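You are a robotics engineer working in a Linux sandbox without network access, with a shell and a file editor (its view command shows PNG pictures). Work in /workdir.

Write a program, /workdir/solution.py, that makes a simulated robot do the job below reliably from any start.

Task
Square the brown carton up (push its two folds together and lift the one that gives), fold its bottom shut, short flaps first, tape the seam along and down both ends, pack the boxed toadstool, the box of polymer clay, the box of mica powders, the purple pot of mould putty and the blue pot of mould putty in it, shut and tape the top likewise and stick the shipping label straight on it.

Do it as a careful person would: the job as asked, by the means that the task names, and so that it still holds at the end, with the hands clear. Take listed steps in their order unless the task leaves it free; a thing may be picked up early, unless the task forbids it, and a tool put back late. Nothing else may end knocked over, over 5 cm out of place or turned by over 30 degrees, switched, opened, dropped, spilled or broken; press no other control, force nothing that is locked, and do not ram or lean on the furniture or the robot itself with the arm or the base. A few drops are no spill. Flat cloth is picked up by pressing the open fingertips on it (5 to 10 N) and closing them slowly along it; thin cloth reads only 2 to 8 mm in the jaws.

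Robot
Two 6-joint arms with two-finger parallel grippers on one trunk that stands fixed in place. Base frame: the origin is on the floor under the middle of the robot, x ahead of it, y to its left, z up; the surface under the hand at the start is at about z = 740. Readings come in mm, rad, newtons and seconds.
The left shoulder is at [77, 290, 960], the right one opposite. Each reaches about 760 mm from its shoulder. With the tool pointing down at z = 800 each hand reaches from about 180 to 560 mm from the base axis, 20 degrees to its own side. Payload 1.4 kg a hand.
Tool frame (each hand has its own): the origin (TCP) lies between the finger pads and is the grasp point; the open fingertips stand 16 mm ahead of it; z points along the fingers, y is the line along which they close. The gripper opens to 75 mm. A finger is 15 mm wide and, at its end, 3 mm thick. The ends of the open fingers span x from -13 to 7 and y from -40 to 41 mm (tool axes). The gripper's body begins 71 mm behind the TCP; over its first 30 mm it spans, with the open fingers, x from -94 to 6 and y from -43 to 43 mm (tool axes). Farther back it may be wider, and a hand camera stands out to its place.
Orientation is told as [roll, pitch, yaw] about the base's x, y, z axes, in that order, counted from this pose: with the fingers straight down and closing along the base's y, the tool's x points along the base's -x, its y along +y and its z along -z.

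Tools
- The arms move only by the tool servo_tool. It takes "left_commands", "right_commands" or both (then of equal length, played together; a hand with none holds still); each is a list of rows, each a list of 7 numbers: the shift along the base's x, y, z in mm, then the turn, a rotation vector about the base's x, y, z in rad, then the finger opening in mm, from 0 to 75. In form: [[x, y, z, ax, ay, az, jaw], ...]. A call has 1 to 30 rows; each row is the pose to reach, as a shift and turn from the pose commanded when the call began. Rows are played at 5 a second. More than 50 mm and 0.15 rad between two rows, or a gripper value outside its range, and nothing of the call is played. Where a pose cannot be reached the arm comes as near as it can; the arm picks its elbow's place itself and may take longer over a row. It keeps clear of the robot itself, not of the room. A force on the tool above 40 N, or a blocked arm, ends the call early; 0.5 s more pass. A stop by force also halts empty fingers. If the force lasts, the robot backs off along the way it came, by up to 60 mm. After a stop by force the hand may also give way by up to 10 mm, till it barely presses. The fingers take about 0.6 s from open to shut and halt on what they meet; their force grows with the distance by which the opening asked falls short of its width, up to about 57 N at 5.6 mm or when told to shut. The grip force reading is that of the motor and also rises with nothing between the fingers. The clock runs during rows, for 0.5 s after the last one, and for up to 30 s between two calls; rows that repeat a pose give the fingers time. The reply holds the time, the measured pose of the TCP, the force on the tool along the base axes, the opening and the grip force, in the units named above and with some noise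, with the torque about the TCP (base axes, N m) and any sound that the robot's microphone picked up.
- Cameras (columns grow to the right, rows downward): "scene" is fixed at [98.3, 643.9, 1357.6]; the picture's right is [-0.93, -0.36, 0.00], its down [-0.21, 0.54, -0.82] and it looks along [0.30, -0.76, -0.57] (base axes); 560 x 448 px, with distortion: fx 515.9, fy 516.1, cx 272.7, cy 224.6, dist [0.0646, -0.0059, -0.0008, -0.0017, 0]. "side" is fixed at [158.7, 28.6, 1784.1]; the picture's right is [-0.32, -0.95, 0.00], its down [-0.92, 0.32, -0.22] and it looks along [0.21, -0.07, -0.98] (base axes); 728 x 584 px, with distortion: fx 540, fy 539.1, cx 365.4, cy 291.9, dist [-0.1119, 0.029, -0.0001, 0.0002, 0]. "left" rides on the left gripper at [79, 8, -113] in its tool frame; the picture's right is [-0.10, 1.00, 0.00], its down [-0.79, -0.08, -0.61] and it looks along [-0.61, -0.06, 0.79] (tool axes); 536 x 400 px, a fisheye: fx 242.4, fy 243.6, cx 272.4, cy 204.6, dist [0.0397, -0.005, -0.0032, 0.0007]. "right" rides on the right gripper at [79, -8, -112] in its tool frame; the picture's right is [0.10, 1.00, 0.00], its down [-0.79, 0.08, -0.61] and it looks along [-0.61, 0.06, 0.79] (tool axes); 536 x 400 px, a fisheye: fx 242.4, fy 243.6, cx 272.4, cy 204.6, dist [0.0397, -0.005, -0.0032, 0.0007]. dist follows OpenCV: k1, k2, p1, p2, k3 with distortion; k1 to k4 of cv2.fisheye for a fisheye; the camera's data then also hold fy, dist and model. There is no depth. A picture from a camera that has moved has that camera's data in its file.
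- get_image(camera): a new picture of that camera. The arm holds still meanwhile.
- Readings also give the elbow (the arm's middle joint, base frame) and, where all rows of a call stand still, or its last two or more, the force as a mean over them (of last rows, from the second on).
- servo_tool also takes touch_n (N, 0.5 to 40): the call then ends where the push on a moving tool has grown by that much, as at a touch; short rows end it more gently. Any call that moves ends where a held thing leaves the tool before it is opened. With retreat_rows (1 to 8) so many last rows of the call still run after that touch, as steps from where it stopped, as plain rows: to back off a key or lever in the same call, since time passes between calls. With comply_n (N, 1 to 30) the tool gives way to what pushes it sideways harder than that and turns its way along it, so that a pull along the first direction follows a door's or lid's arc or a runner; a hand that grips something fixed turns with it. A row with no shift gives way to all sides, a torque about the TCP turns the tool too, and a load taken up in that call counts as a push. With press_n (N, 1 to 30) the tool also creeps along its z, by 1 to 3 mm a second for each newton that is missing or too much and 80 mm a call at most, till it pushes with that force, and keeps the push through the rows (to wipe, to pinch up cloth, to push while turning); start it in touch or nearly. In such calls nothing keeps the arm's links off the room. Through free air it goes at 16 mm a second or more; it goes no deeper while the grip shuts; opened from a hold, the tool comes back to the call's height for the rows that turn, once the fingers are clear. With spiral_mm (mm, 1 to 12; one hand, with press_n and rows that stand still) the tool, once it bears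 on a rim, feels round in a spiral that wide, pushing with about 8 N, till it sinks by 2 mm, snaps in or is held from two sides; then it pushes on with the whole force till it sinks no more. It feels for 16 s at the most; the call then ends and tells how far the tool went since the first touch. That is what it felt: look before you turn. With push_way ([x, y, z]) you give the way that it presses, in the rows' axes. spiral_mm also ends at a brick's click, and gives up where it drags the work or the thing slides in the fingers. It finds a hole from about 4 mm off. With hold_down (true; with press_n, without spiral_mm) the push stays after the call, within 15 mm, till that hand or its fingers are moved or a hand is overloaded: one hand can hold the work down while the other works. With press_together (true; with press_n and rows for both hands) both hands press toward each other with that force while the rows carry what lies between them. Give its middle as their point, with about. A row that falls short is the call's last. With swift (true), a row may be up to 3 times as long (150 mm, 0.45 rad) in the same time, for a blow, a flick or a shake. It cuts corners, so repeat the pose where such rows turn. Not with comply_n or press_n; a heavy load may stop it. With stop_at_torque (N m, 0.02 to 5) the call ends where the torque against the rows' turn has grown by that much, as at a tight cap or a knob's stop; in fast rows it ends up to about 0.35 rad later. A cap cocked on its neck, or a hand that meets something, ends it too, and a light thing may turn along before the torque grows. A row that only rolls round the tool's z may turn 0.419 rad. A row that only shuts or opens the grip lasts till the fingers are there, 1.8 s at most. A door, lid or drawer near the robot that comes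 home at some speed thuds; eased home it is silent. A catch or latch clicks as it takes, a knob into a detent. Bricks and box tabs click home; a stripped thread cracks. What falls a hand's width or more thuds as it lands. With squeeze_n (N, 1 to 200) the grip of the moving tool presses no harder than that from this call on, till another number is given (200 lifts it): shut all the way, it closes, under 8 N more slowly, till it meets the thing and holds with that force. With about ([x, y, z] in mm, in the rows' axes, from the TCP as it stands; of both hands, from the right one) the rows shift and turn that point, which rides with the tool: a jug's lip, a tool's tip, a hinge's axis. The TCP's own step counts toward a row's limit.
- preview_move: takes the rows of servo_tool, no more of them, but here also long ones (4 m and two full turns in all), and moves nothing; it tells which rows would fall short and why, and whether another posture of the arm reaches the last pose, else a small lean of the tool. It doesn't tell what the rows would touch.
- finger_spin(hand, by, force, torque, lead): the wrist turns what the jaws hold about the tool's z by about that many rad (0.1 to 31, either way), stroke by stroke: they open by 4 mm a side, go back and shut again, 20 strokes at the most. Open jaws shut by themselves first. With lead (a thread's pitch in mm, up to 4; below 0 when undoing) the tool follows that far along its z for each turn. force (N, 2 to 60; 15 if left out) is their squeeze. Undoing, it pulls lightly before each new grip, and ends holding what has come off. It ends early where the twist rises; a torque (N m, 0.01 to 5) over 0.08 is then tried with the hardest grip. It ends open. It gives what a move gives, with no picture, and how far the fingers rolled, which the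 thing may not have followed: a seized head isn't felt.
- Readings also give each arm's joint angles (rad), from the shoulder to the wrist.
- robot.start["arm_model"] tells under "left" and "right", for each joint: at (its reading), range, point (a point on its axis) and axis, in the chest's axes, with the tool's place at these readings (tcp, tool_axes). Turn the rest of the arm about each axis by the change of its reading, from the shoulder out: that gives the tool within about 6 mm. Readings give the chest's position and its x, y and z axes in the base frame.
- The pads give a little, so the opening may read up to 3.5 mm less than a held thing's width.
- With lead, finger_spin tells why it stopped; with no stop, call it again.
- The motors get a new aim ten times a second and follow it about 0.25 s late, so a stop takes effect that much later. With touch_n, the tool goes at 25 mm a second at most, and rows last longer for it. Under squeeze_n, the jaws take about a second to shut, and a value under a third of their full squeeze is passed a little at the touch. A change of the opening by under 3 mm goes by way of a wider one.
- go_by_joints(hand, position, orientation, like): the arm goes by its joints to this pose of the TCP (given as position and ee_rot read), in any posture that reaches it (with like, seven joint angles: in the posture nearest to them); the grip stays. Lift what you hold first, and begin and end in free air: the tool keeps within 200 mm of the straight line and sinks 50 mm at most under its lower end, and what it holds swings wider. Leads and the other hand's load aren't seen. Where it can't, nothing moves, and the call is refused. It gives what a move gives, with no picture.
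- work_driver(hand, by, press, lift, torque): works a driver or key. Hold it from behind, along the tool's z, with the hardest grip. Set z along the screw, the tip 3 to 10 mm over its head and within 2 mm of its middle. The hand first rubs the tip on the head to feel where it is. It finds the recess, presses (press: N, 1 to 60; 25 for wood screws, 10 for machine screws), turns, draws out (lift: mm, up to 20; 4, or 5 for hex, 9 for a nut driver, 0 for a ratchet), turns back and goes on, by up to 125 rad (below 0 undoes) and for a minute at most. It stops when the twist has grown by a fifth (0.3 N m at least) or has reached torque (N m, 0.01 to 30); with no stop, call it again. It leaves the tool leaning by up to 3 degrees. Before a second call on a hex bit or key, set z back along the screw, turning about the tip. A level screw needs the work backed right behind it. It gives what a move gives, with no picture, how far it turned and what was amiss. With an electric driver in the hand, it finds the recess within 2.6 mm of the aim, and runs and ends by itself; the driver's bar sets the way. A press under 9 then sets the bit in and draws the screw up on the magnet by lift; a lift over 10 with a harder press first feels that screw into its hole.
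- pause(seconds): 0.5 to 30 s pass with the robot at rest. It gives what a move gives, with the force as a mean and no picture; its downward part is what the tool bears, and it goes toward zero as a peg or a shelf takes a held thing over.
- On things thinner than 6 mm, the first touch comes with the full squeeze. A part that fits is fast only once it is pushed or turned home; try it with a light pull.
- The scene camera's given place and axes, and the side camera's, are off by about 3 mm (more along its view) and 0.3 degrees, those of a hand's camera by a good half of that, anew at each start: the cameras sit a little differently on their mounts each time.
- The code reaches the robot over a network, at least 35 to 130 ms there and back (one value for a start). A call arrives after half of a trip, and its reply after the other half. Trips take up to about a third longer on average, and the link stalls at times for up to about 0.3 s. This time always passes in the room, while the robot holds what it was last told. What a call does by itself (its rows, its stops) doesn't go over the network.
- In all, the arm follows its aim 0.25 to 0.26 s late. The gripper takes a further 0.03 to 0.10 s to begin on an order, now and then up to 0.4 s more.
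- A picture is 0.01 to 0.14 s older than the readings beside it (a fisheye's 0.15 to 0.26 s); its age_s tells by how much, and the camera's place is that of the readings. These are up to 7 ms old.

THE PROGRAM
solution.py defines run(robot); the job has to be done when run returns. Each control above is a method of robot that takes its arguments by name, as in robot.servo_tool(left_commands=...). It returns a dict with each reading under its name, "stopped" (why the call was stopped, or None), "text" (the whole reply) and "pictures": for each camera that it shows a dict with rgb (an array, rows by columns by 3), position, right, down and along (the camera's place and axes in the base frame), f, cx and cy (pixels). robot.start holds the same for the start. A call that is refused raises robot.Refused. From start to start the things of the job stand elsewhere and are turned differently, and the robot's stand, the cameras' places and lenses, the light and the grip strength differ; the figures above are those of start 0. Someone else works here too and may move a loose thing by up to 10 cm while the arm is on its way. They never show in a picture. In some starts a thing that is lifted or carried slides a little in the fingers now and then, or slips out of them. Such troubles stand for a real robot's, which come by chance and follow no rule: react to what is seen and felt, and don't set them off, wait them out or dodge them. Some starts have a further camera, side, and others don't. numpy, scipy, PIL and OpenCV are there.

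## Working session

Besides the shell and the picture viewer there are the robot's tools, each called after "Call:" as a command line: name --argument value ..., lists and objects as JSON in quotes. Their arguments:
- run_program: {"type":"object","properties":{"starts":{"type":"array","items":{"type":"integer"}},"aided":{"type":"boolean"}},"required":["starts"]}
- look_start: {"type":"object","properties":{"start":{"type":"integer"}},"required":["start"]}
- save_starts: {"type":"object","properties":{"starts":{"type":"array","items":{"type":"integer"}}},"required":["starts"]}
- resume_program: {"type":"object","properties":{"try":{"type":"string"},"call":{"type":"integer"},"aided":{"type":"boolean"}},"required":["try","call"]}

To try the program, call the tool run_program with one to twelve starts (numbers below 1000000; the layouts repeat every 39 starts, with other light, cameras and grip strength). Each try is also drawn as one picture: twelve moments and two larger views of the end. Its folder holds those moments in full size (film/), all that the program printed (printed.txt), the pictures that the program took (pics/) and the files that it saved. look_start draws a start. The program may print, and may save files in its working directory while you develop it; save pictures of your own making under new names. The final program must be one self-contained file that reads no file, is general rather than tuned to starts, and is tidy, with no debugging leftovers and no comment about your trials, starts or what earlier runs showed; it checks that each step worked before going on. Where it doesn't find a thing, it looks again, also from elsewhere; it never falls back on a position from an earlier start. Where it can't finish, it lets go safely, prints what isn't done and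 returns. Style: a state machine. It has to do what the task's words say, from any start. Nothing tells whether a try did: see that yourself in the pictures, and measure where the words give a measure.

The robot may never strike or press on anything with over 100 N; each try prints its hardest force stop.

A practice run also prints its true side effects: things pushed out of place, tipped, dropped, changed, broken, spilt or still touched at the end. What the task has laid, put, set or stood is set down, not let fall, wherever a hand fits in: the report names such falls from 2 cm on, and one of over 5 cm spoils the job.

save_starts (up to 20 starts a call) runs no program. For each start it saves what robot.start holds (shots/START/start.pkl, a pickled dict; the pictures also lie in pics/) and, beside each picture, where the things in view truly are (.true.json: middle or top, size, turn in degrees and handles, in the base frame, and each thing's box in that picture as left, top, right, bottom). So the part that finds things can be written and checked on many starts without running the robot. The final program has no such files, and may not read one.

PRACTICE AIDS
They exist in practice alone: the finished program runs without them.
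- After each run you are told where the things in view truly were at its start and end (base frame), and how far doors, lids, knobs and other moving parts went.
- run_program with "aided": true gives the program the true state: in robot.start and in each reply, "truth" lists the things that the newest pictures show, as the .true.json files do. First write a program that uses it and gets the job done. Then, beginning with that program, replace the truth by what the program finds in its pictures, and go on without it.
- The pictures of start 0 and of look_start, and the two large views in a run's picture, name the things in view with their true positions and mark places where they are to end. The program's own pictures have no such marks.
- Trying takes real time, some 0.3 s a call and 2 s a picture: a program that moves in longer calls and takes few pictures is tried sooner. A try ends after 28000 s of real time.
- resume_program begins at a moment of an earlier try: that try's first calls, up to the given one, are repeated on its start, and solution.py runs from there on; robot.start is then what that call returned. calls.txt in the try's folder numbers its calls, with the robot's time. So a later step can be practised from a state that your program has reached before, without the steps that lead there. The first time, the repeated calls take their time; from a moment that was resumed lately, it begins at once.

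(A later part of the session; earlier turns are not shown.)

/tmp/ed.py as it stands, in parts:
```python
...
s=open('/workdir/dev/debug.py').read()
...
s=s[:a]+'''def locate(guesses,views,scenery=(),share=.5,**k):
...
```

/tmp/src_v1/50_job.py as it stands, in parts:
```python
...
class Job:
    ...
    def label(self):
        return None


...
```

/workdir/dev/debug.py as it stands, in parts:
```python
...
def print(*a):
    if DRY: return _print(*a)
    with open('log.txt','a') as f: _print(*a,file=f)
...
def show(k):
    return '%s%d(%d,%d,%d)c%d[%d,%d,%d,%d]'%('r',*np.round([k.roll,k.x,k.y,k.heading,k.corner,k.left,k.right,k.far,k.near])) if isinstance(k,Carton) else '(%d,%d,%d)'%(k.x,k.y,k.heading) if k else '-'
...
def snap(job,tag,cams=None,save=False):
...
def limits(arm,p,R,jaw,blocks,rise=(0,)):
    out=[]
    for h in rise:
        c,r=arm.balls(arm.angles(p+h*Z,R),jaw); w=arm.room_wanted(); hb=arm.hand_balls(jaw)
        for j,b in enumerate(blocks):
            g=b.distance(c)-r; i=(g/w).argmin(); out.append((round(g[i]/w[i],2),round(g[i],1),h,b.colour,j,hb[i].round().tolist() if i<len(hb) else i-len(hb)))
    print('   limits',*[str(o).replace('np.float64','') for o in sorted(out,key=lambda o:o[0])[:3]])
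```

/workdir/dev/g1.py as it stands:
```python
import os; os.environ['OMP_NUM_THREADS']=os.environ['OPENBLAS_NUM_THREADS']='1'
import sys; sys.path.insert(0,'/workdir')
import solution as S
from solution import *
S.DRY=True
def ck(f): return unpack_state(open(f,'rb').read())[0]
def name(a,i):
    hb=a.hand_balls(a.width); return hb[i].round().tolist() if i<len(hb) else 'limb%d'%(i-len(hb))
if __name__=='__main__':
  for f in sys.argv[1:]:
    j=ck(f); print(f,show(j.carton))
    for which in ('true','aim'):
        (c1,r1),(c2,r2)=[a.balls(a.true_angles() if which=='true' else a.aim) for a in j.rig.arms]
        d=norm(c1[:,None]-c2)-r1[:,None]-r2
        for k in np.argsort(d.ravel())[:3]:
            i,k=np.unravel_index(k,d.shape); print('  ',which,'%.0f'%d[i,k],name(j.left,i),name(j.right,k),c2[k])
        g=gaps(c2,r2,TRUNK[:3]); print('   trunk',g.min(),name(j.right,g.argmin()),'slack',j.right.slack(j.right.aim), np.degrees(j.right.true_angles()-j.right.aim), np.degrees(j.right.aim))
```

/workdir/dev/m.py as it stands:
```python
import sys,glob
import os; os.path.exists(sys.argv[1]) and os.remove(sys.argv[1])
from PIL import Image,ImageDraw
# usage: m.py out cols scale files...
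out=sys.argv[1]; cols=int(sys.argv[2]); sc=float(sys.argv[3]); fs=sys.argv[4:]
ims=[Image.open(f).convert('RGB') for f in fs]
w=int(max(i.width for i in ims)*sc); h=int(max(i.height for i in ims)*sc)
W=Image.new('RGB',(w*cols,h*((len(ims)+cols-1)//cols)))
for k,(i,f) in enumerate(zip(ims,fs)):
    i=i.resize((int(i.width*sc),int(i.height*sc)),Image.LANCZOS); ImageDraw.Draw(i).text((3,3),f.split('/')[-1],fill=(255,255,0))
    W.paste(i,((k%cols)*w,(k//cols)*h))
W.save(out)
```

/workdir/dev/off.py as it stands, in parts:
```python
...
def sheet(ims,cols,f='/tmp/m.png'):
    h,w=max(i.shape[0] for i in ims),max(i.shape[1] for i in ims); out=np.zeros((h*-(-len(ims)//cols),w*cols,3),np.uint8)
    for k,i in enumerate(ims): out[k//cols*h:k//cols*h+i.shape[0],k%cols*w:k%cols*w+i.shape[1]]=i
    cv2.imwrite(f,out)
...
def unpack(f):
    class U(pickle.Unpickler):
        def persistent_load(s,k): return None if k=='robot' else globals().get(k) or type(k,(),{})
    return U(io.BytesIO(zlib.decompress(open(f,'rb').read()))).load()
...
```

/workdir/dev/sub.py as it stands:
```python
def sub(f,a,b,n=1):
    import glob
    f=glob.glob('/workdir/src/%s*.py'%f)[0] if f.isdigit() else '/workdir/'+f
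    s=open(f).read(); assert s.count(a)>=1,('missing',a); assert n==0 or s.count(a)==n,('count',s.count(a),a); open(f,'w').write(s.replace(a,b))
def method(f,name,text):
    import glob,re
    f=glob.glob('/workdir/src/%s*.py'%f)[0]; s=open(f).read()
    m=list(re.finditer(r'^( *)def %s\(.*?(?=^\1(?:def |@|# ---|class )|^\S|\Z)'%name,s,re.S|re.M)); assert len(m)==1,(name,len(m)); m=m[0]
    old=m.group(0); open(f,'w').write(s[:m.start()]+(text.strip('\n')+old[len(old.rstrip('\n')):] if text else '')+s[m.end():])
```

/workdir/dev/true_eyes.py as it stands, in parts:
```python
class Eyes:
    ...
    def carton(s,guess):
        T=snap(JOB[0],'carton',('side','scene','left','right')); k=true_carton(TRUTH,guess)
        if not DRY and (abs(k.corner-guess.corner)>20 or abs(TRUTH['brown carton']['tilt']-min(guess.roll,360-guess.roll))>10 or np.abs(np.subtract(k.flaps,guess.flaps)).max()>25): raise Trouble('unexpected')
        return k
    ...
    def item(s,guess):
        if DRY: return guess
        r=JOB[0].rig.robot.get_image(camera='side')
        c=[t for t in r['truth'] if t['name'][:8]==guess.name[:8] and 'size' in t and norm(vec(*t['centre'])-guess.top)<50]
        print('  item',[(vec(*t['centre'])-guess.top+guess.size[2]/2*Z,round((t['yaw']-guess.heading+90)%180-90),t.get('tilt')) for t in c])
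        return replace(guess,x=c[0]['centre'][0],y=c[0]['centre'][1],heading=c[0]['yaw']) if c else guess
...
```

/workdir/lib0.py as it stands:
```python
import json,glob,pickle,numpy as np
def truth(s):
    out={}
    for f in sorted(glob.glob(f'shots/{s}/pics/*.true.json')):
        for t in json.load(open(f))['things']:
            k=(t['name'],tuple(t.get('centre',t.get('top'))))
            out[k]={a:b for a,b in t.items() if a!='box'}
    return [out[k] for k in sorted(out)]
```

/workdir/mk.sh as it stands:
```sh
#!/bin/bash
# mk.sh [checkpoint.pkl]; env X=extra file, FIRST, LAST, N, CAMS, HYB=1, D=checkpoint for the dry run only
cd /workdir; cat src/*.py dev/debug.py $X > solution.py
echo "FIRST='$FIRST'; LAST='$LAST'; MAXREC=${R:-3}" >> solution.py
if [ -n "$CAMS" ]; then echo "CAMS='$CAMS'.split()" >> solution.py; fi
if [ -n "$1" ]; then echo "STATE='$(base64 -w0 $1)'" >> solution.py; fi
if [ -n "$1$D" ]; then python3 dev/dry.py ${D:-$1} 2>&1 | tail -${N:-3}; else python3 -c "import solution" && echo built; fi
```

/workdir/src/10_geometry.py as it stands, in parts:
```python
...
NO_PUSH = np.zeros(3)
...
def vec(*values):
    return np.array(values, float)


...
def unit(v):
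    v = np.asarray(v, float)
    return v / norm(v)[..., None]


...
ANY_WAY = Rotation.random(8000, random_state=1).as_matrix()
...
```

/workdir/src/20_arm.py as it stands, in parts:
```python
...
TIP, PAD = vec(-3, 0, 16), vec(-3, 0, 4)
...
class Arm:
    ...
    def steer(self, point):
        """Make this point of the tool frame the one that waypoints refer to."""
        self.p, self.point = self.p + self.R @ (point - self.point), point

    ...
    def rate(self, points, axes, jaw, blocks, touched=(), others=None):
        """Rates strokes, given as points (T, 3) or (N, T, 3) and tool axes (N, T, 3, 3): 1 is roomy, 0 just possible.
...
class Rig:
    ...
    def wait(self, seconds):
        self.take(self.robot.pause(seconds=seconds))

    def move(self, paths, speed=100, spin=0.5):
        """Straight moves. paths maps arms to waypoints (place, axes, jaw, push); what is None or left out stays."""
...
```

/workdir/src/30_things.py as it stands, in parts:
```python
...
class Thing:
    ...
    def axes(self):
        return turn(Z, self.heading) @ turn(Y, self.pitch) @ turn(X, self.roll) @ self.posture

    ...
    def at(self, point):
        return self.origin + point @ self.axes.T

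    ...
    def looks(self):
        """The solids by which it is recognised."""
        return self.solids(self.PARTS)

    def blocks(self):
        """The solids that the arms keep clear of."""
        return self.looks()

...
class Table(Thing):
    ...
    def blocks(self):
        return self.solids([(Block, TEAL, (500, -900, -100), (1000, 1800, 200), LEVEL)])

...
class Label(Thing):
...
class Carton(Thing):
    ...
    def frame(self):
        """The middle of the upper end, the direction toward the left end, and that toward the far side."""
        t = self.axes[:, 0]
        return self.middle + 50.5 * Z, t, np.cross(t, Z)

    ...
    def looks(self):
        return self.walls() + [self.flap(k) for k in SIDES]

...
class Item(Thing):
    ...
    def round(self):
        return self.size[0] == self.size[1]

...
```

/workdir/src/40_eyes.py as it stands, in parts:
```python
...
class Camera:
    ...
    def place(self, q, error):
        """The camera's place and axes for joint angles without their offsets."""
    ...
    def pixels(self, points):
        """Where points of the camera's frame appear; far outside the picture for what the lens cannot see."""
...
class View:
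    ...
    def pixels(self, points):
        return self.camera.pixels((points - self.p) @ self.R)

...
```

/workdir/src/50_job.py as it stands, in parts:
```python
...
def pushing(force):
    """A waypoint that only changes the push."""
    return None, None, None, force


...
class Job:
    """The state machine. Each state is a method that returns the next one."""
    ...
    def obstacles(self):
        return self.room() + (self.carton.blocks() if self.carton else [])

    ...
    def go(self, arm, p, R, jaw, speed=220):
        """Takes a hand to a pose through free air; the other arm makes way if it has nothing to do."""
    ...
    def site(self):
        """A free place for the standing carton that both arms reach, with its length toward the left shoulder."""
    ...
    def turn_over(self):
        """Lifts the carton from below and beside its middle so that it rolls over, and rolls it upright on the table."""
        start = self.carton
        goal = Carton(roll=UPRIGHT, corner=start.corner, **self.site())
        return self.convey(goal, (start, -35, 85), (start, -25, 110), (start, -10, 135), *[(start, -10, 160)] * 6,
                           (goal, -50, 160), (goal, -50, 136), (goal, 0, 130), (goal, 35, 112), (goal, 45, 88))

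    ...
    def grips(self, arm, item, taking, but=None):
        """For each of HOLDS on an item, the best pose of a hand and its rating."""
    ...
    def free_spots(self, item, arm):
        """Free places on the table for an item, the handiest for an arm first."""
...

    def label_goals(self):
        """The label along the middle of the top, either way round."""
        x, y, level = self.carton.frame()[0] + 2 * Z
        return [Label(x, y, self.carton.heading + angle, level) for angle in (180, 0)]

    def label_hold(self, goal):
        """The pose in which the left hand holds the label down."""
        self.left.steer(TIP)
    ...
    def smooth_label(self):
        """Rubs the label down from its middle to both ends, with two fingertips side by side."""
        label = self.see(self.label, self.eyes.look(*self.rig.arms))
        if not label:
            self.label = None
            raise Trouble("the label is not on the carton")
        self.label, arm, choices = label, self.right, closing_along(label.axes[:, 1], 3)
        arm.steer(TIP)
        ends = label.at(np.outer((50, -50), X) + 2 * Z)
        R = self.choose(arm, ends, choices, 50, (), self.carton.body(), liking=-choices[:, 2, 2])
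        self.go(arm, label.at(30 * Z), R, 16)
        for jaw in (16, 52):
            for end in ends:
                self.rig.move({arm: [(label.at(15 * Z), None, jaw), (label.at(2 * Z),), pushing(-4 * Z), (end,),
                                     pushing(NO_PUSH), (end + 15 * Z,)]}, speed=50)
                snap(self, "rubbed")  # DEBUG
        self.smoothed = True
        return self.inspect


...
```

```bash
cd /workdir && sed 's/bt=90 ft=90 lt=90 lw=88 rt=90//' runs/068_start3/log.txt | cut -c1-260; cd runs/068_start3; python3 ../../dev/m.py /tmp/m.png 3 1 s*_end_*.png s*_laid_*.png s*_out_*.png $(ls s*_rubbed_scene.png | tail -1) $(ls pics/*left.png | tail -1)
```

```text
92 confirm gun (394,-490,15) guess (0,0,0,0) err (0,0,0,0) 163/203/0% 
93 see_load gun (584,-225,0) guess (0,0,0,0) err - 77/122/9% 
  in hand [-0.3 -0.8 -0.3] [-0.4  0.3 -0.3]
94 roll-118,3,-4 bb=90 bt=90 fb=90 ft=90 lb=90 lt=90 lw=88 rb=90 rt=90 (499,-45,792|130,90) l(-11,14,1)w45 r(4,1,2)w22 ripsnapriprip
95 roll-61,1,13 bb=90 bt=90 fb=90 ft=90 lb=90 lt=90 lw=88 rb=90 rt=90 (499,-45,792|130,90) l(-10,14,2)w45 r(2,0,0)w22 riprip
96 roll95,0,11 bb=90 bt=90 fb=90 ft=90 lb=90 lt=90 lw=88 rb=90 rt=90 (499,-45,792|130,90) l(0,1,0)w0 r(1,-2,0)w22 ripriprip
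97 roll114,0,3 bb=90 bt=90 fb=90 ft=90 lb=90 lt=90 lw=88 rb=90 rt=90 (499,-45,792|130,90) l(0,1,0)w0 r(-4,6,-6)w22 
98 roll125,3,-11 bb=90 bt=90 fb=90 ft=90 lb=90 lt=90 lw=88 rb=90 rt=90 (499,-45,792|130,90) l(0,1,1)w0 r(-1,7,-3)w22 
99 roll117,-3,-65 bb=90 bt=90 fb=90 ft=90 lb=90 lt=90 lw=88 rb=90 rt=90 (499,-45,792|130,90) l(1,1,1)w0 r(-2,-2,-4)w22 ripripsnaprip+MOVED powders 3
100 put bb=90 bt=90 fb=90 ft=90 lb=90 lt=90 lw=88 rb=90 rt=90 (499,-45,792|130,90) l(1,2,-4)w0 r(0,1,1)w22 snap
101 confirm gun (395,-490,15) guess (-1,0,0,0) err (0,1,0,0) 164/207/0% 
102 find carton r270(437,-91,130)c88[90,90,90,90] guess (0,2,-1,0,0,0,0,0) err (1,0,-1,-1,0,0,0,0) 261/302/0% 
CK 698 take_label t=1192
103 end  (499,-45,792|130,90) l(1,1,-2)w75 r(0,-1,-1)w74 
104 end  (499,-45,792|130,90) l(0,0,-2)w75 r(0,0,2)w74 
[('red tape gun', {'name': 'red tape gun', 'centre': [366.0, -514.0, 769.0], 'size': [307.0, 125.0, 58.0], 'yaw': 15.0, 'tilt': 0, 'foot_top_z': [740.0, 798.0], 'handles': [[280.0, -555.0, 769.0]]})]
105 find printer (680,-377,22) guess (0,0,-1,0) err (1,0,0,0) 354/387/1% 
  label 1.03 -25 21 1
106 confirm printer (680,-377,22) guess (1,0,0,0) err (0,0,0,0) 254/278/0% 
107 peeled  (499,-45,792|130,90) l(1,1,-3)w75 r(-1,-1,-2)w0 
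CK 727 lay_label t=1244
108 see_load label (427,-82,0) guess (-1,5,1,2) err - 161/174/2% 
  in hand [-3.1 -1.6  2.1] [ 0.3  9.4 -1.2]
109 laid  (499,-45,792|130,90) l(1,1,-3)w75 r(0,2,9)w0 
110 out  (499,-45,792|129,90) l(-3,-1,-5)w0 r(0,1,2)w8 
111 find carton r270(437,-90,129)c88[90,90,90,90] guess (2,-1,0,-1,0,0,0,0) err (1,-1,0,-1,0,0,0,0) 253/303/0% 
CK 752 smooth_label t=1284
112 smooth_label label (439,-91,130) guess (-1,0,-1,0) err (1,-1,0,0) 272/272/0% 
113 rubbed  (495,-41,792|129,90) l(2,1,-3)w75 r(2,-3,-2)w16 
114 rubbed  (497,-44,792|129,90) l(2,1,-3)w75 r(-2,1,-5)w16 
115 rubbed  (486,-31,792|128,90) l(2,1,-1)w75 r(1,-3,-3)w52 
116 rubbed  (495,-40,792|128,90) l(2,1,-1)w75 r(-2,0,-2)w52 
117 find carton r270(432,-84,128)c88[90,90,90,90] guess (6,-7,1,-1,0,0,0,0) err (0,-1,-1,-1,0,0,0,0) 258/301/0% 
CK 774 return_gun t=1315
118 confirm gun (395,-490,15) guess (0,1,0,0) err (0,1,1,0) 117/172/0% 
119 put bb=90  (495,-40,792|128,90) l(2,1,0)w75 r(0,0,0)w22 
120 confirm gun (399,-400,4) guess (-3,2,1,0) err (0,0,0,0) 127/189/0% 
CK 791 finish t=1337
CK 792 None t=1340
The job is done.
```

View /tmp/m.png

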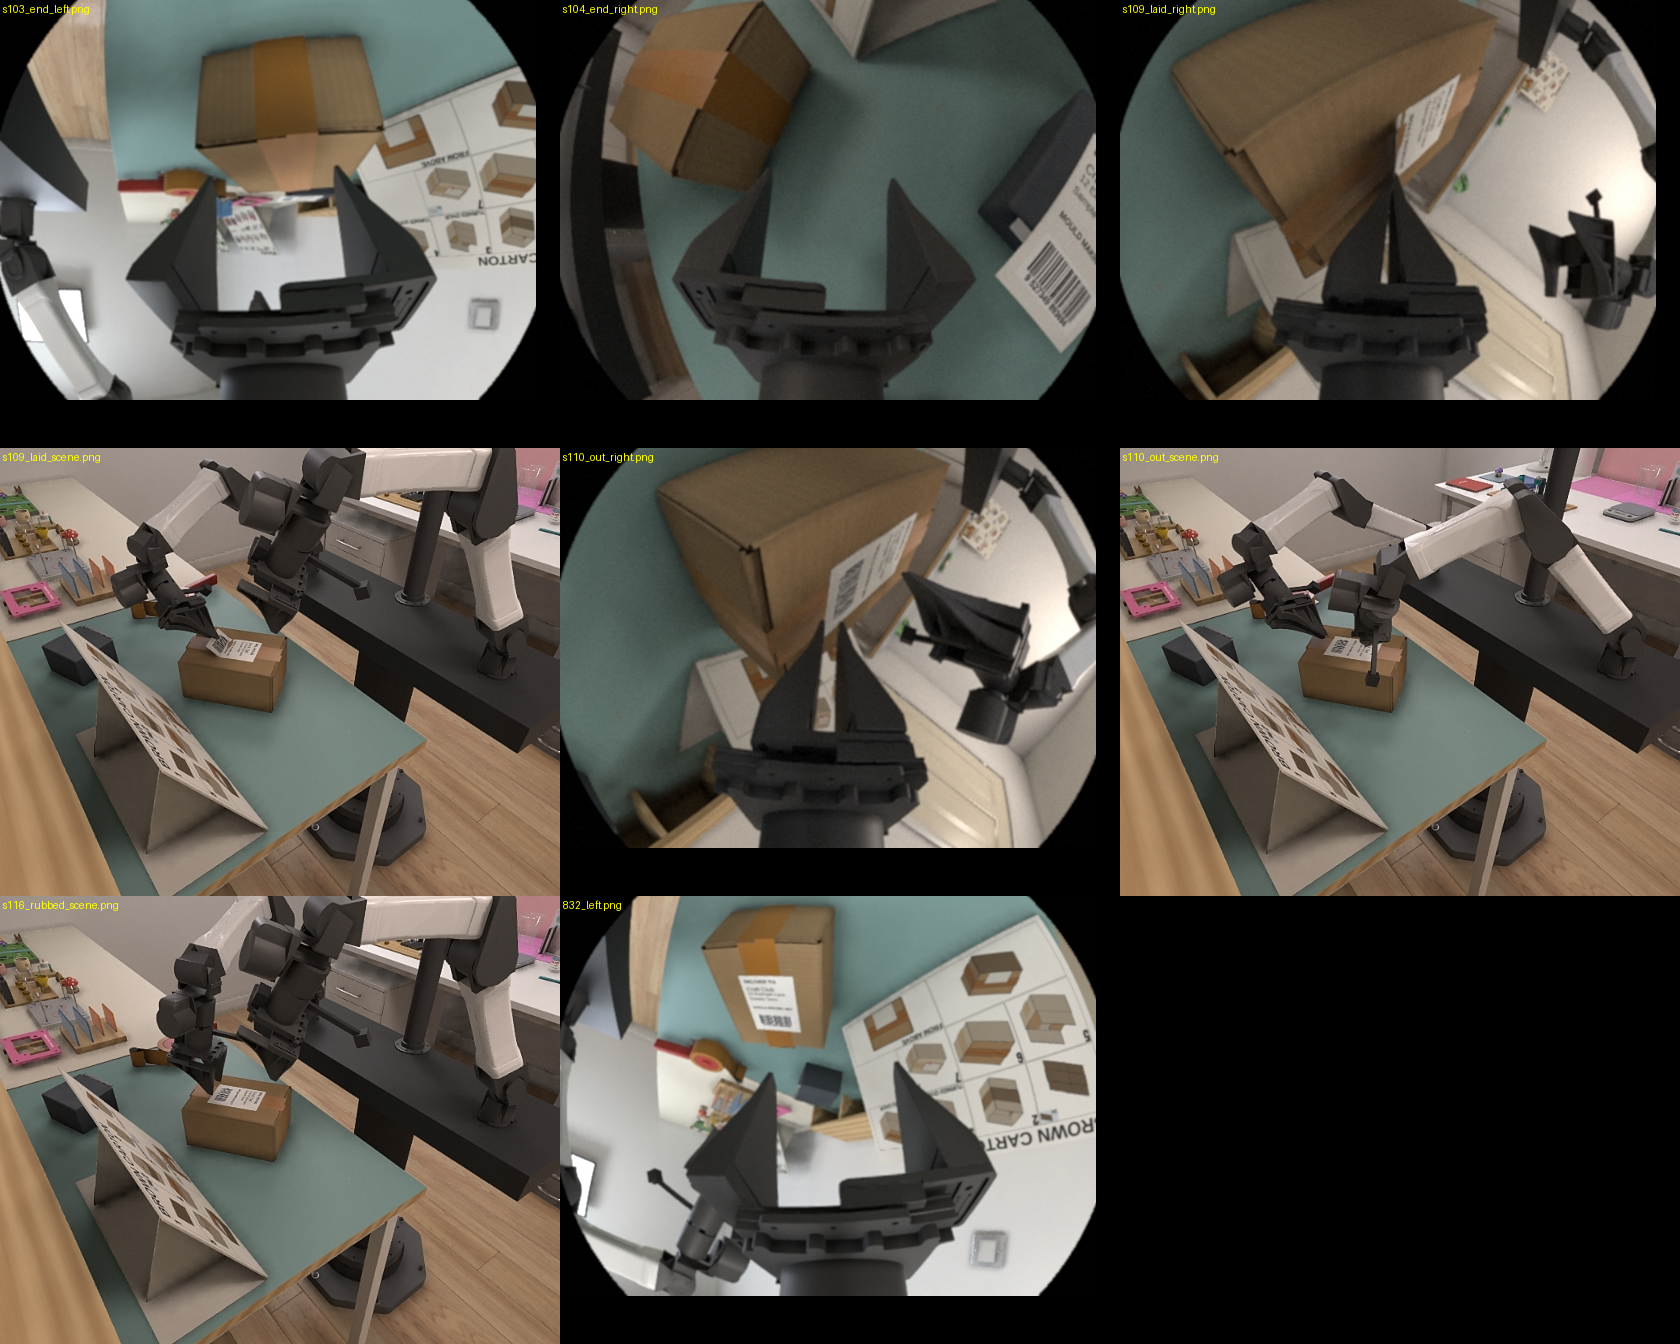

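```bash
cd /workdir/runs/068_start3 && python3 - <<'E'
import cv2,numpy as np
a=cv2.imread('s103_end_left.png')[20:200,180:400]; b=cv2.imread('s104_end_right.png')[0:200,40:260]
c=cv2.imread('pics/832_left.png')[60:300,270:530]
f=lambda i:cv2.resize(np.uint8(np.clip(i*1.4,0,255)),(600,520),interpolation=cv2.INTER_CUBIC)
cv2.imwrite('/tmp/m.png',np.hstack([f(a[::-1,::-1]),f(b),f(c[::-1,::-1])]))
E
```

```text
(no output)
```

View /tmp/m.png

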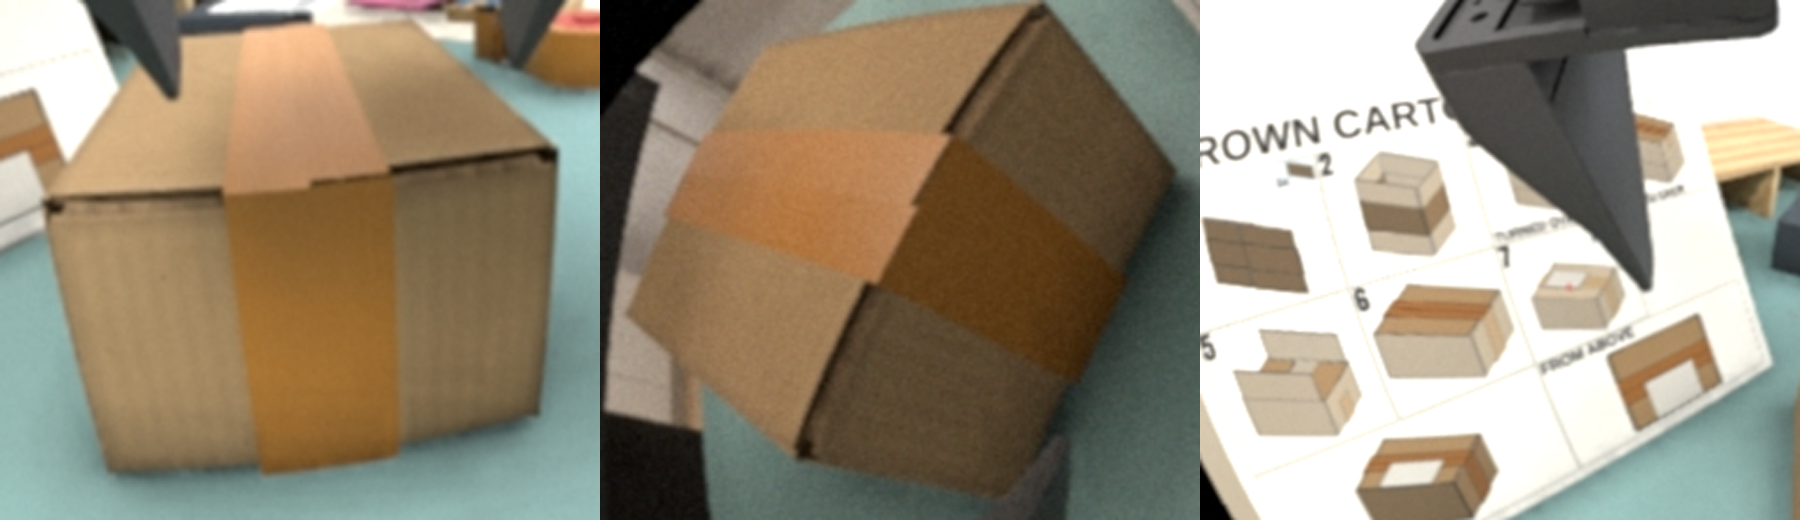

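```bash
cd /workdir && cat > /tmp/x.py <<'E'
def peek(self):
    arm=self.left; L=self.leaflet; b=L.looks()[0]; self.go(self.right,*self.right.aside,75)
    for a,u in((-130,-70),(0,-70),(-130,60),(100,60)):
        tg=b.centre+b.axes@vec(0,a,u); 
        p,R=self.eyes.cameras['left'].mount; arm.steer(TIP)
        eye=tg-b.axes[:,0]*185
        P=eye+ANY_WAY@(arm.point-p); look=ANY_WAY@(R@unit(vec(0,-.35,1)))@b.axes[:,0]
        sc=arm.rate(P[:,None],ANY_WAY[:,None],75,self.obstacles()); k=(np.minimum(sc,.6)+3*look).argmax()
        self.go(arm,P[k],ANY_WAY[k],75); self.rig.wait(.5); snap(self,'leaf',('left',))
Job.peek=peek
E
X=/tmp/x.py R=0 FIRST=peek ./mk.sh runs/067_start3/ck_576.pkl
```

```text
CK 589 None t=30
Not done: shutting and taping the top, sticking the label on, putting the tape gun back
time 30 cpu 1
```

View /workdir/runs/068_start3/film.png

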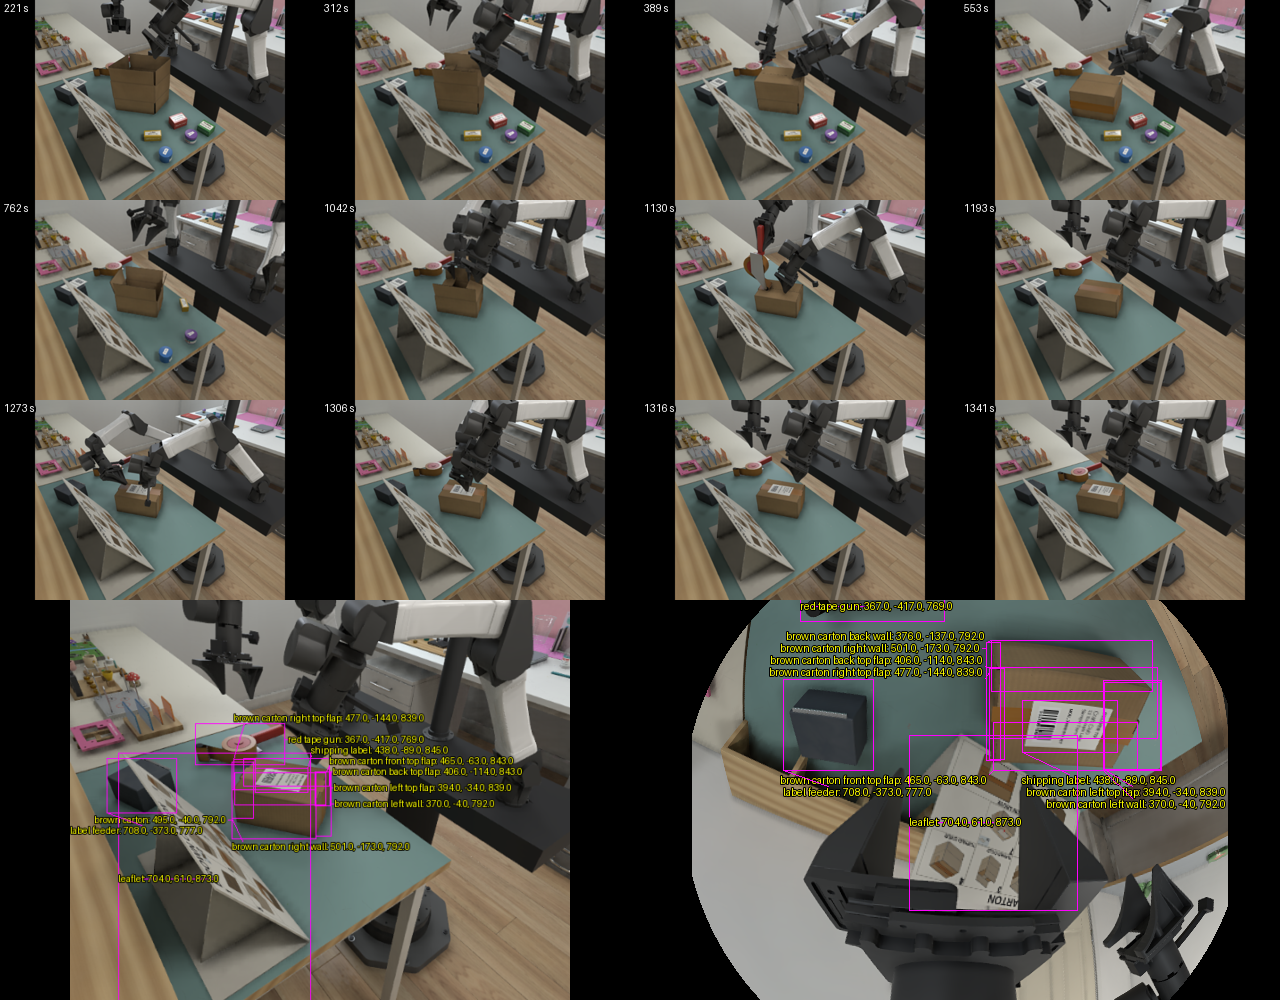

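```bash
cd /workdir/dev && cat > h2.py <<'E'
from off import *
best=[]
for f in sorted(glob.glob('/workdir/runs/067_start3/v*.pkl')):
    D=unpack(f); L=[s for s in D['scenery'] if isinstance(s,Leaflet)]
    if not L: continue
    b=L[0].looks()[0]
    for r in D['views']:
        cam,rgb,q,balls=r
        if not cam.arm: continue
        p,R=cam.place(q,cam.error); tg=b.centre+b.axes@vec(0,-90,-80)
        u=cam.pixels((np.array([tg,tg+b.axes[:,1],tg+b.axes[:,2]])-p)@R)
        if 90<u[0,0]<450 and 50<u[0,1]<170: best.append((abs(np.linalg.det(u[1:]-u[0])),f,r,b))
best.sort(key=lambda x:-x[0]); ims=[]
for a,f,(cam,rgb,q,balls),b in best[:4]:
    print(a,f); p,R=cam.place(q,cam.error)
    G=np.mgrid[210:-210:840j,148:-148:594j].T; P=b.centre+np.insert(G,0,0,-1)@b.axes.T
    ims.append(cv2.remap(rgb[...,::-1].copy(),np.float32(cam.pixels((P-p)@R)),None,cv2.INTER_CUBIC))
sheet(ims,2)
E
python3 h2.py
```

```text
0.5107494830414008 /workdir/runs/067_start3/v044.pkl
0.49054318698394006 /workdir/runs/067_start3/v045.pkl
0.4420567206424112 /workdir/runs/067_start3/v044.pkl
0.29503121897893847 /workdir/runs/067_start3/v046.pkl
```

View /tmp/m.png

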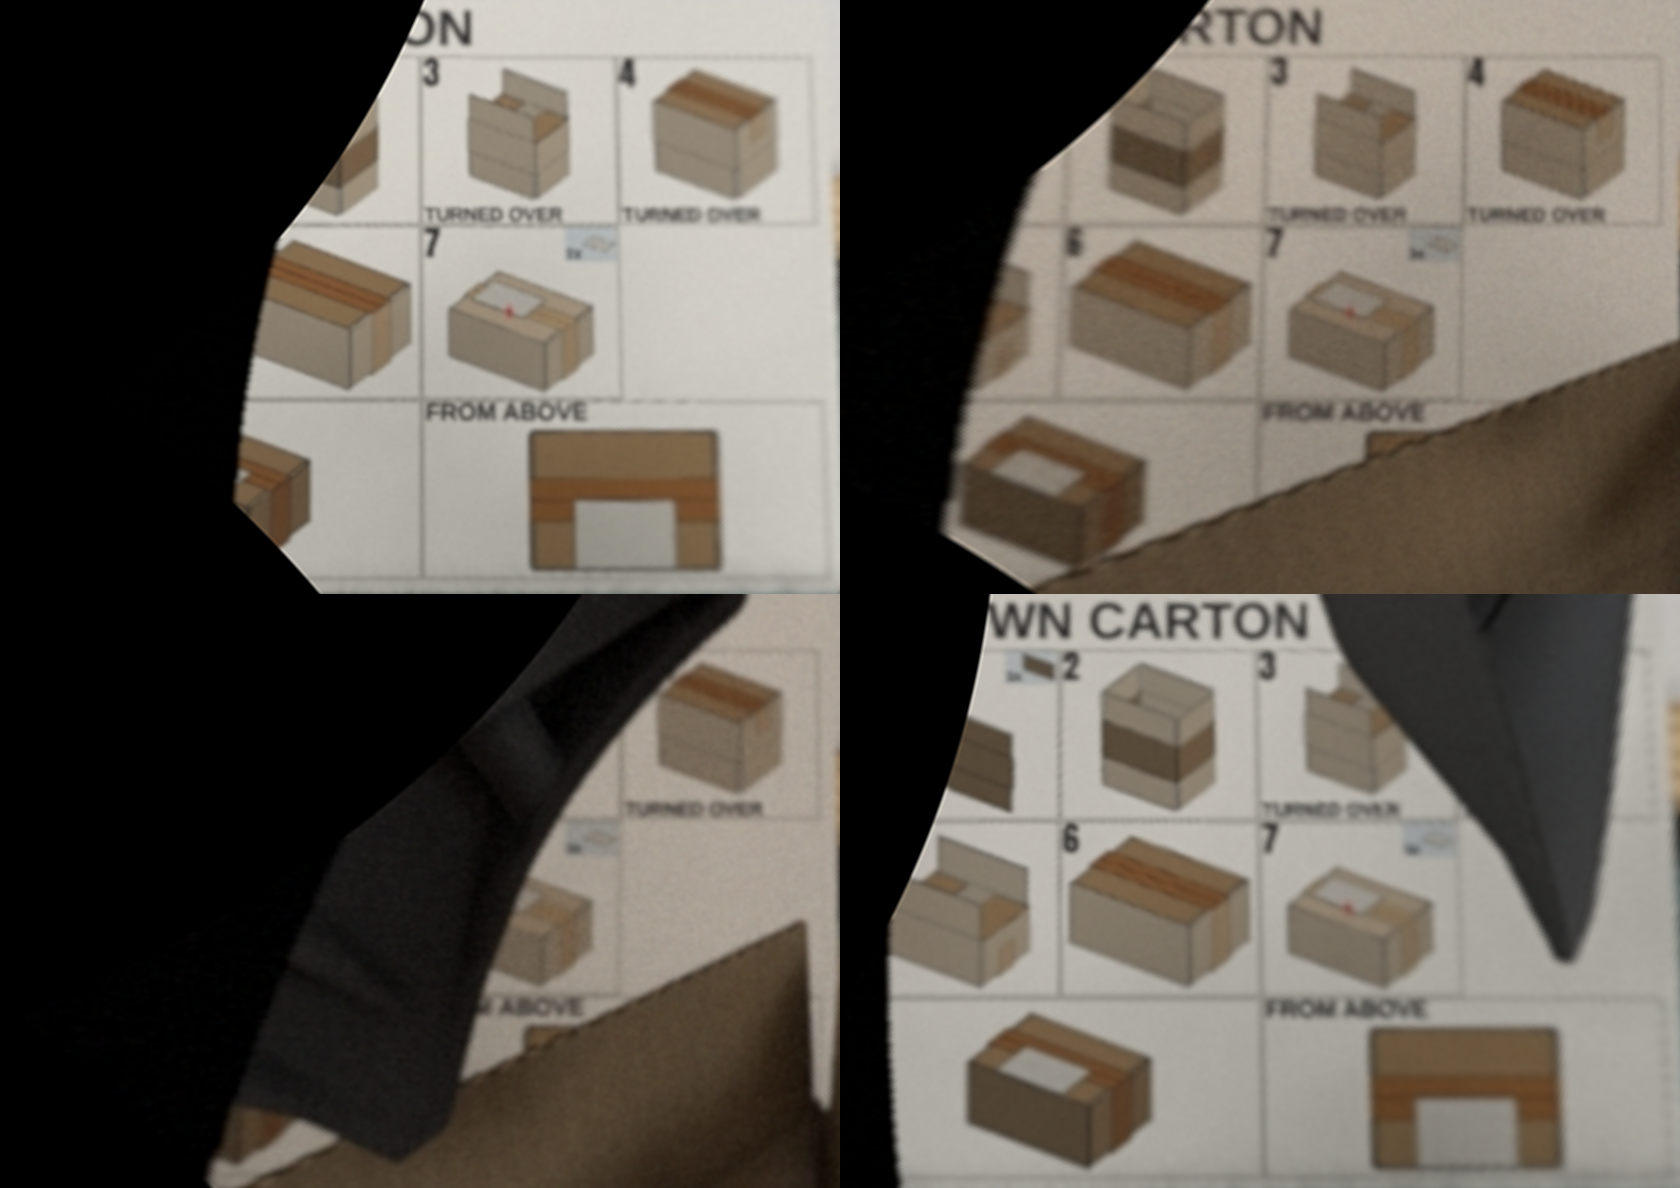

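```bash
cd /workdir && cat > /tmp/e.py <<'E'
import sys; sys.path.insert(0,'/workdir/dev')
from sub import *
method('50','label_goals','''
    def label_goals(self):
        """The label lengthwise on the far top flap, as the leaflet shows it, either way round."""
        top, _, n = self.carton.frame()
        x, y, level = top + 32 * n + 2 * Z
        return [Label(x, y, self.carton.heading + angle, level) for angle in (180, 0)]
''')
sub('50','''        for jaw in (16, 52):
            for end in ends:
                self.rig.move({arm: [(label.at(15 * Z), None, jaw), (label.at(2 * Z),), pushing(-4 * Z), (end,),
                                     pushing(NO_PUSH), (end + 15 * Z,)]}, speed=50)
                snap(self, "rubbed")  # DEBUG
''','''        for jaw in (16, 52):
            for end in ends:
                rubs = [(p, None, None, -force * Z) for p in np.linspace(ends.mean(0), end, 4) for force in (2.5, 8, 8, 2.5)]
                self.rig.move({arm: [(label.at(15 * Z), None, jaw), *rubs, pushing(NO_PUSH), (end + 15 * Z,)]}, speed=30)
        snap(self, "rubbed")  # DEBUG
''')
sub('50','''(goal, -50, 160), (goal, -50, 136), (goal, 0, 130), (goal, 35, 112), (goal, 45, 88))''','''(goal, -70, 160), (goal, -70, 136), (goal, -20, 130), (goal, 15, 112), (goal, 25, 88))''')
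E
python3 /tmp/e.py; ./mk.sh; cat dev/dry.py; python3 dev/dry.py syn/15.pkl | grep -v ^CK; python3 - <<'E'
import sys; sys.path.insert(0,'/workdir/dev')
from g1 import *
for s in('15','13'):
  j=ck('syn/%s.pkl'%s); print(show(j.table),show(j.carton),show(j.leaflet),show(j.printer),show(j.gun),[(i.name[-8:],show(i)) for i in j.items],j.site())
E
```

```text
built
import os; os.environ['OMP_NUM_THREADS']=os.environ['OPENBLAS_NUM_THREADS']='1'
import sys,pickle,numpy as np,time,base64
sys.path.insert(0,'/workdir'); import solution as S
class Fake:
    class Refused(Exception): pass
    def __init__(s):
        s.start=pickle.load(open(f'/workdir/shots/1/start.pkl','rb')); s.r=dict(s.start); s.r['text']='heard: rip'
        s.ch={}; s.cmd={}; s.q={}
        for d in S.unpack_state(base64.b64decode(S.STATE),None)[0].rig.arms: s.ch[d.side]=d.nominal; s.cmd[d.side]=d.sent; s.r[d.side+"_joint angles"]=np.insert(d.q,2,0)
    def servo_tool(s,**k):
        for a in s.ch:
            if a+'_commands' in k:
                p,R=s.cmd[a]; arm=getattr(S.JOB[0],a)
                for row in k[a+'_commands']:
                    s.cmd[a]=(p+row[:3],S.rot(row[3:6])@R)
                s.q[a]=arm.aim-arm.offset-arm.FLEX*sum(arm.torques(arm.aim,arm.push))
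                s.r[a+'_joint angles']=np.insert(s.q[a],2,0); s.r[a+'_grip_width']=row[6]; s.r[a+'_position']=s.cmd[a][0]
                s.r[a+'_ee_rot']=S.Rotation.from_matrix(s.cmd[a][1]@S.DOWN).as_euler('xyz'); n=len(k[a+'_commands'])
        s.r['time']+=n/5+.5
        return dict(s.r)
    def pause(s,seconds): s.r['time']+=seconds; return dict(s.r)
    def get_image(s,camera):
        j=S.JOB[0]; c=j.eyes.cameras[camera]; v=S.View.__new__(S.View); v.p,R=c.place(c.arm and c.arm.true_angles(),0*c.error)
        things=[j.table,j.carton,*j.things(),*j.packed]+[j.label]*bool(j.label) if j.slots else s.world
        for a in j.rig.arms:
            if a.load.thing:
                p,M=a.pose(); M=M@a.load.axes.T; x,y,z=p-M@a.load.point; things.append(S.replace(a.load.thing,x=x,y=y,level=z,heading=0,posture=M))
        col=v.cast(c.grid.reshape(-1,3)@R.T,[b for t in things for b in t.looks()])[0].reshape(c.grid.shape[:2])
        pal=np.array([np.exp([S.TINTS.get(k,[(0,0)])[0][0],0,S.TINTS.get(k,[(0,0)])[0][1]])*{S.WHITE:200,S.DARK:40,S.UNSEEN:60}.get(k,105)-8 for k in range(11)])
        return dict(pictures={camera:dict(rgb=S.cv2.resize(np.uint8(pal[col]),c.shape))})
    def preview_move(s,**k): return dict(s.r)
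    def go_by_joints(s,**k): return dict(s.r)
files=[os.path.abspath(f) for f in sys.argv[1:]]; os.makedirs('/tmp/dry',exist_ok=True); os.chdir('/tmp/dry'); S.DRY=True; S.check_grip=lambda *a:0
for ck in files:
    print('==',ck[9:]); S.STATE=base64.b64encode(open(ck,'rb').read()); f=Fake()
    if os.environ.get('RENDER'):
        S.RENDER=True; st=S.unpack_state(open(ck,'rb').read(),S.Counted(f,0,{})); j=st[0]
        if os.environ['RENDER']=='2':
            f.world=[j.table,j.carton,*j.things()]; S.STATE=base64.b64encode(S.pack_state((S.Job(j.rig.robot),'survey',0,{},0)))
    t=time.time(); S.run(f); print('time %d cpu %d'%(f.r['time'],time.time()-t))
== syn/15.pkl
  park 1.08 (497,-494,10) (472,-591,20)
  in hand [0. 0. 0.] [0. 0. 0.]
box of polymer clay right 0.62 [ 536.8 -251.4  782. ] [ 0.   0.7 -0.7] [ 0.6 -0.4 -0.7]
boxed toadstool left 0.78 [515. -20. 782.] [-0.1 -0.4 -0.9] [ 0.4  0.1 -0.9]
boxed toadstool right 0.38 [ 482.6 -287.7  790. ] [ 0.6  0.2 -0.8] [ 0.3 -0.6 -0.7]
box of mica powders left 0.78 [515.  70. 772.] [ 0.6  0.5 -0.6] [ 0.5 -0.6 -0.6]
box of mica powders right 0.45 [ 430.5 -144.3  780. ] [ 0.3  0.1 -1. ] [-0.2  0.2 -1. ]
blue pot of mould putty right 0.72 [457.9 -85.4 790. ] [ 0.6 -0.4 -0.7] [-0.2  0.7 -0.7]
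pack: no grip takes the purple pot of mould putty into the carton
TROUBLE [('pack', 1904), ('way_in', 1896)] 
Not done: packing the purple pot of mould putty, shutting and taping the top, sticking the label on, putting the tape gun back
time 696 cpu 32
(312,193,0) (499,-251,109) (807,-68,0) (703,-505,-24) (497,-494,10) [('mer clay', '(463,128,-101)'), ('oadstool', '(504,-7,82)'), (' powders', '(607,71,46)'), ('ld putty', '(384,81,0)'), ('ld putty', '(398,-1,0)')] {'x': np.int64(470), 'y': np.int64(-220), 'heading': 128.23691400972075}
(313,374,0) (504,-82,76) (808,112,0) (712,-186,-30) (501,-324,0) [('mer clay', '(652,173,32)'), ('oadstool', '(523,158,6)'), (' powders', '(511,277,-39)'), ('ld putty', '(395,355,0)'), ('ld putty', '(412,246,0)')] {'x': np.int64(470), 'y': np.int64(-70), 'heading': 137.91332111924294}
```

```bash
cd /workdir && cat > /tmp/x.py <<'E'
_wi=Job.way_in
def way_in(self,item,slot):
    if item.round:
        print(show(self.carton),slot.top)
        for arm in self.rig.arms:
            t=self.grips(arm,item,True,item); p=self.grips(arm,slot,False,item)
            print(arm.side,'take',t[0][::3].round(1),'\n   put',p[0][::3].round(1)); k=p[0].argmax()
            limits(arm,*p[1][k],item.width+7,self.carton.looks()+[b for t in self.packed for b in t.blocks()],(0,35,70,110))
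        print([show(s) for s in self.free_spots(item,self.right)])
    return _wi(self,item,slot)
Job.way_in=way_in
E
X=/tmp/x.py ./mk.sh; python3 dev/dry.py syn/15.pkl | grep -v ^CK | tail -22
```

```text
built
box of mica powders right 0.45 [ 430.5 -144.3  780. ] [ 0.3  0.1 -1. ] [-0.2  0.2 -1. ]
r270(480,-160,132)c90[-14,-14,-14,-14] [457.9 -85.4 790. ]
left take [0.6 0.5 0.4 0.5 0.3 0.2 0.2 0.3 0.3 0.5 0.9 0.9 0.9 0.9] 
   put [-102.7 -102.6 -102.6 -102.7 -102.9 -101.9 -100.6   -0.3   -0.3   -0.8   -0.8   -1.    -1.    -0.9]
   limits ((-0.44), (-7.0), 0, 2, 4, [5.0, 3.0, -121.0, 7.0]) ((-0.29), (-3.1), 0, 2, 6, [-8.0, 42.0, -54.0, 12.0]) ((-0.06), (-0.7), 0, 2, 0, [-8.0, -42.0, -54.0, 12.0])
right take [0.6 0.5 0.6 0.5 0.3 0.2 0.2 0.1 0.2 0.4 0.9 0.8 0.9 0.9] 
   put [ 0.2  0.2  0.1 -0.2 -0.1 -0.1 -0.1 -0.1 -0.3 -0.2  0.1  0.4  0.7  0.3]
   limits ((0.53), (8.5), 0, 2, 4, [-83.0, 42.0, -57.0, 12.0]) ((0.65), (10.4), 0, 2, 1, [84.0, -8.0, -119.0, 16.0]) ((0.7), (11.2), 35, 2, 1, [84.0, -8.0, -119.0, 16.0])
['(365,-20,42)', '(515,70,39)', '(560,40,34)', '(470,40,39)', '(515,130,43)', '(560,100,38)', '(515,10,34)', '(470,100,44)']
blue pot of mould putty right 0.72 [457.9 -85.4 790. ] [ 0.6 -0.4 -0.7] [-0.2  0.7 -0.7]
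r270(470,-80,137)c90[-14,-14,-14,-14] [490.1 -50.9 790. ]
left take [0.9 0.7 0.5 0.4 0.2 0.2 0.2 0.3 0.3 0.7 0.9 0.9 0.9 0.9] 
   put [-102.6 -102.6 -102.6 -102.7 -102.9 -101.9 -100.6   -1.    -1.2   -1.3   -1.3   -1.4   -1.5   -1.6]
   limits ((-1.15), (-10.5), 70, 2, 6, [-25.0, 40.0, -40.0, 10.0]) ((-1.14), (-3.4), 0, 7, 11, [2.0, -32.0, 14.0, 2.0]) ((-1.1), (-8.0), 35, 2, 6, [-4.0, 38.0, -32.0, 8.0])
right take [ 0.3  0.2 -0.   0.4  0.3  0.2  0.2  0.3  0.3  0.3  0.5  0.9  0.9  0.9] 
   put [-3.  -3.4 -3.3 -3.1 -4.  -3.4 -3.6 -3.7 -2.4 -2.6 -1.5 -1.6 -1.8 -1.9]
   limits ((-1.59), (-4.8), 0, 7, 11, [2.0, -32.0, 14.0, 2.0]) ((-1.28), (-11.7), 35, 2, 6, [-25.0, 40.0, -40.0, 10.0]) ((-1.21), (-12.9), 0, 2, 2, [-8.0, 42.0, -54.0, 12.0])
['(365,130,54)', '(365,-185,20)', '(365,70,50)', '(425,145,50)', '(365,-245,10)', '(500,145,45)', '(545,115,40)', '(590,70,34)']
pack: no grip takes the purple pot of mould putty into the carton
TROUBLE [('pack', 1904), ('way_in', 2157), ('way_in', 1896)] 
Not done: packing the purple pot of mould putty, shutting and taping the top, sticking the label on, putting the tape gun back
time 696 cpu 38
```

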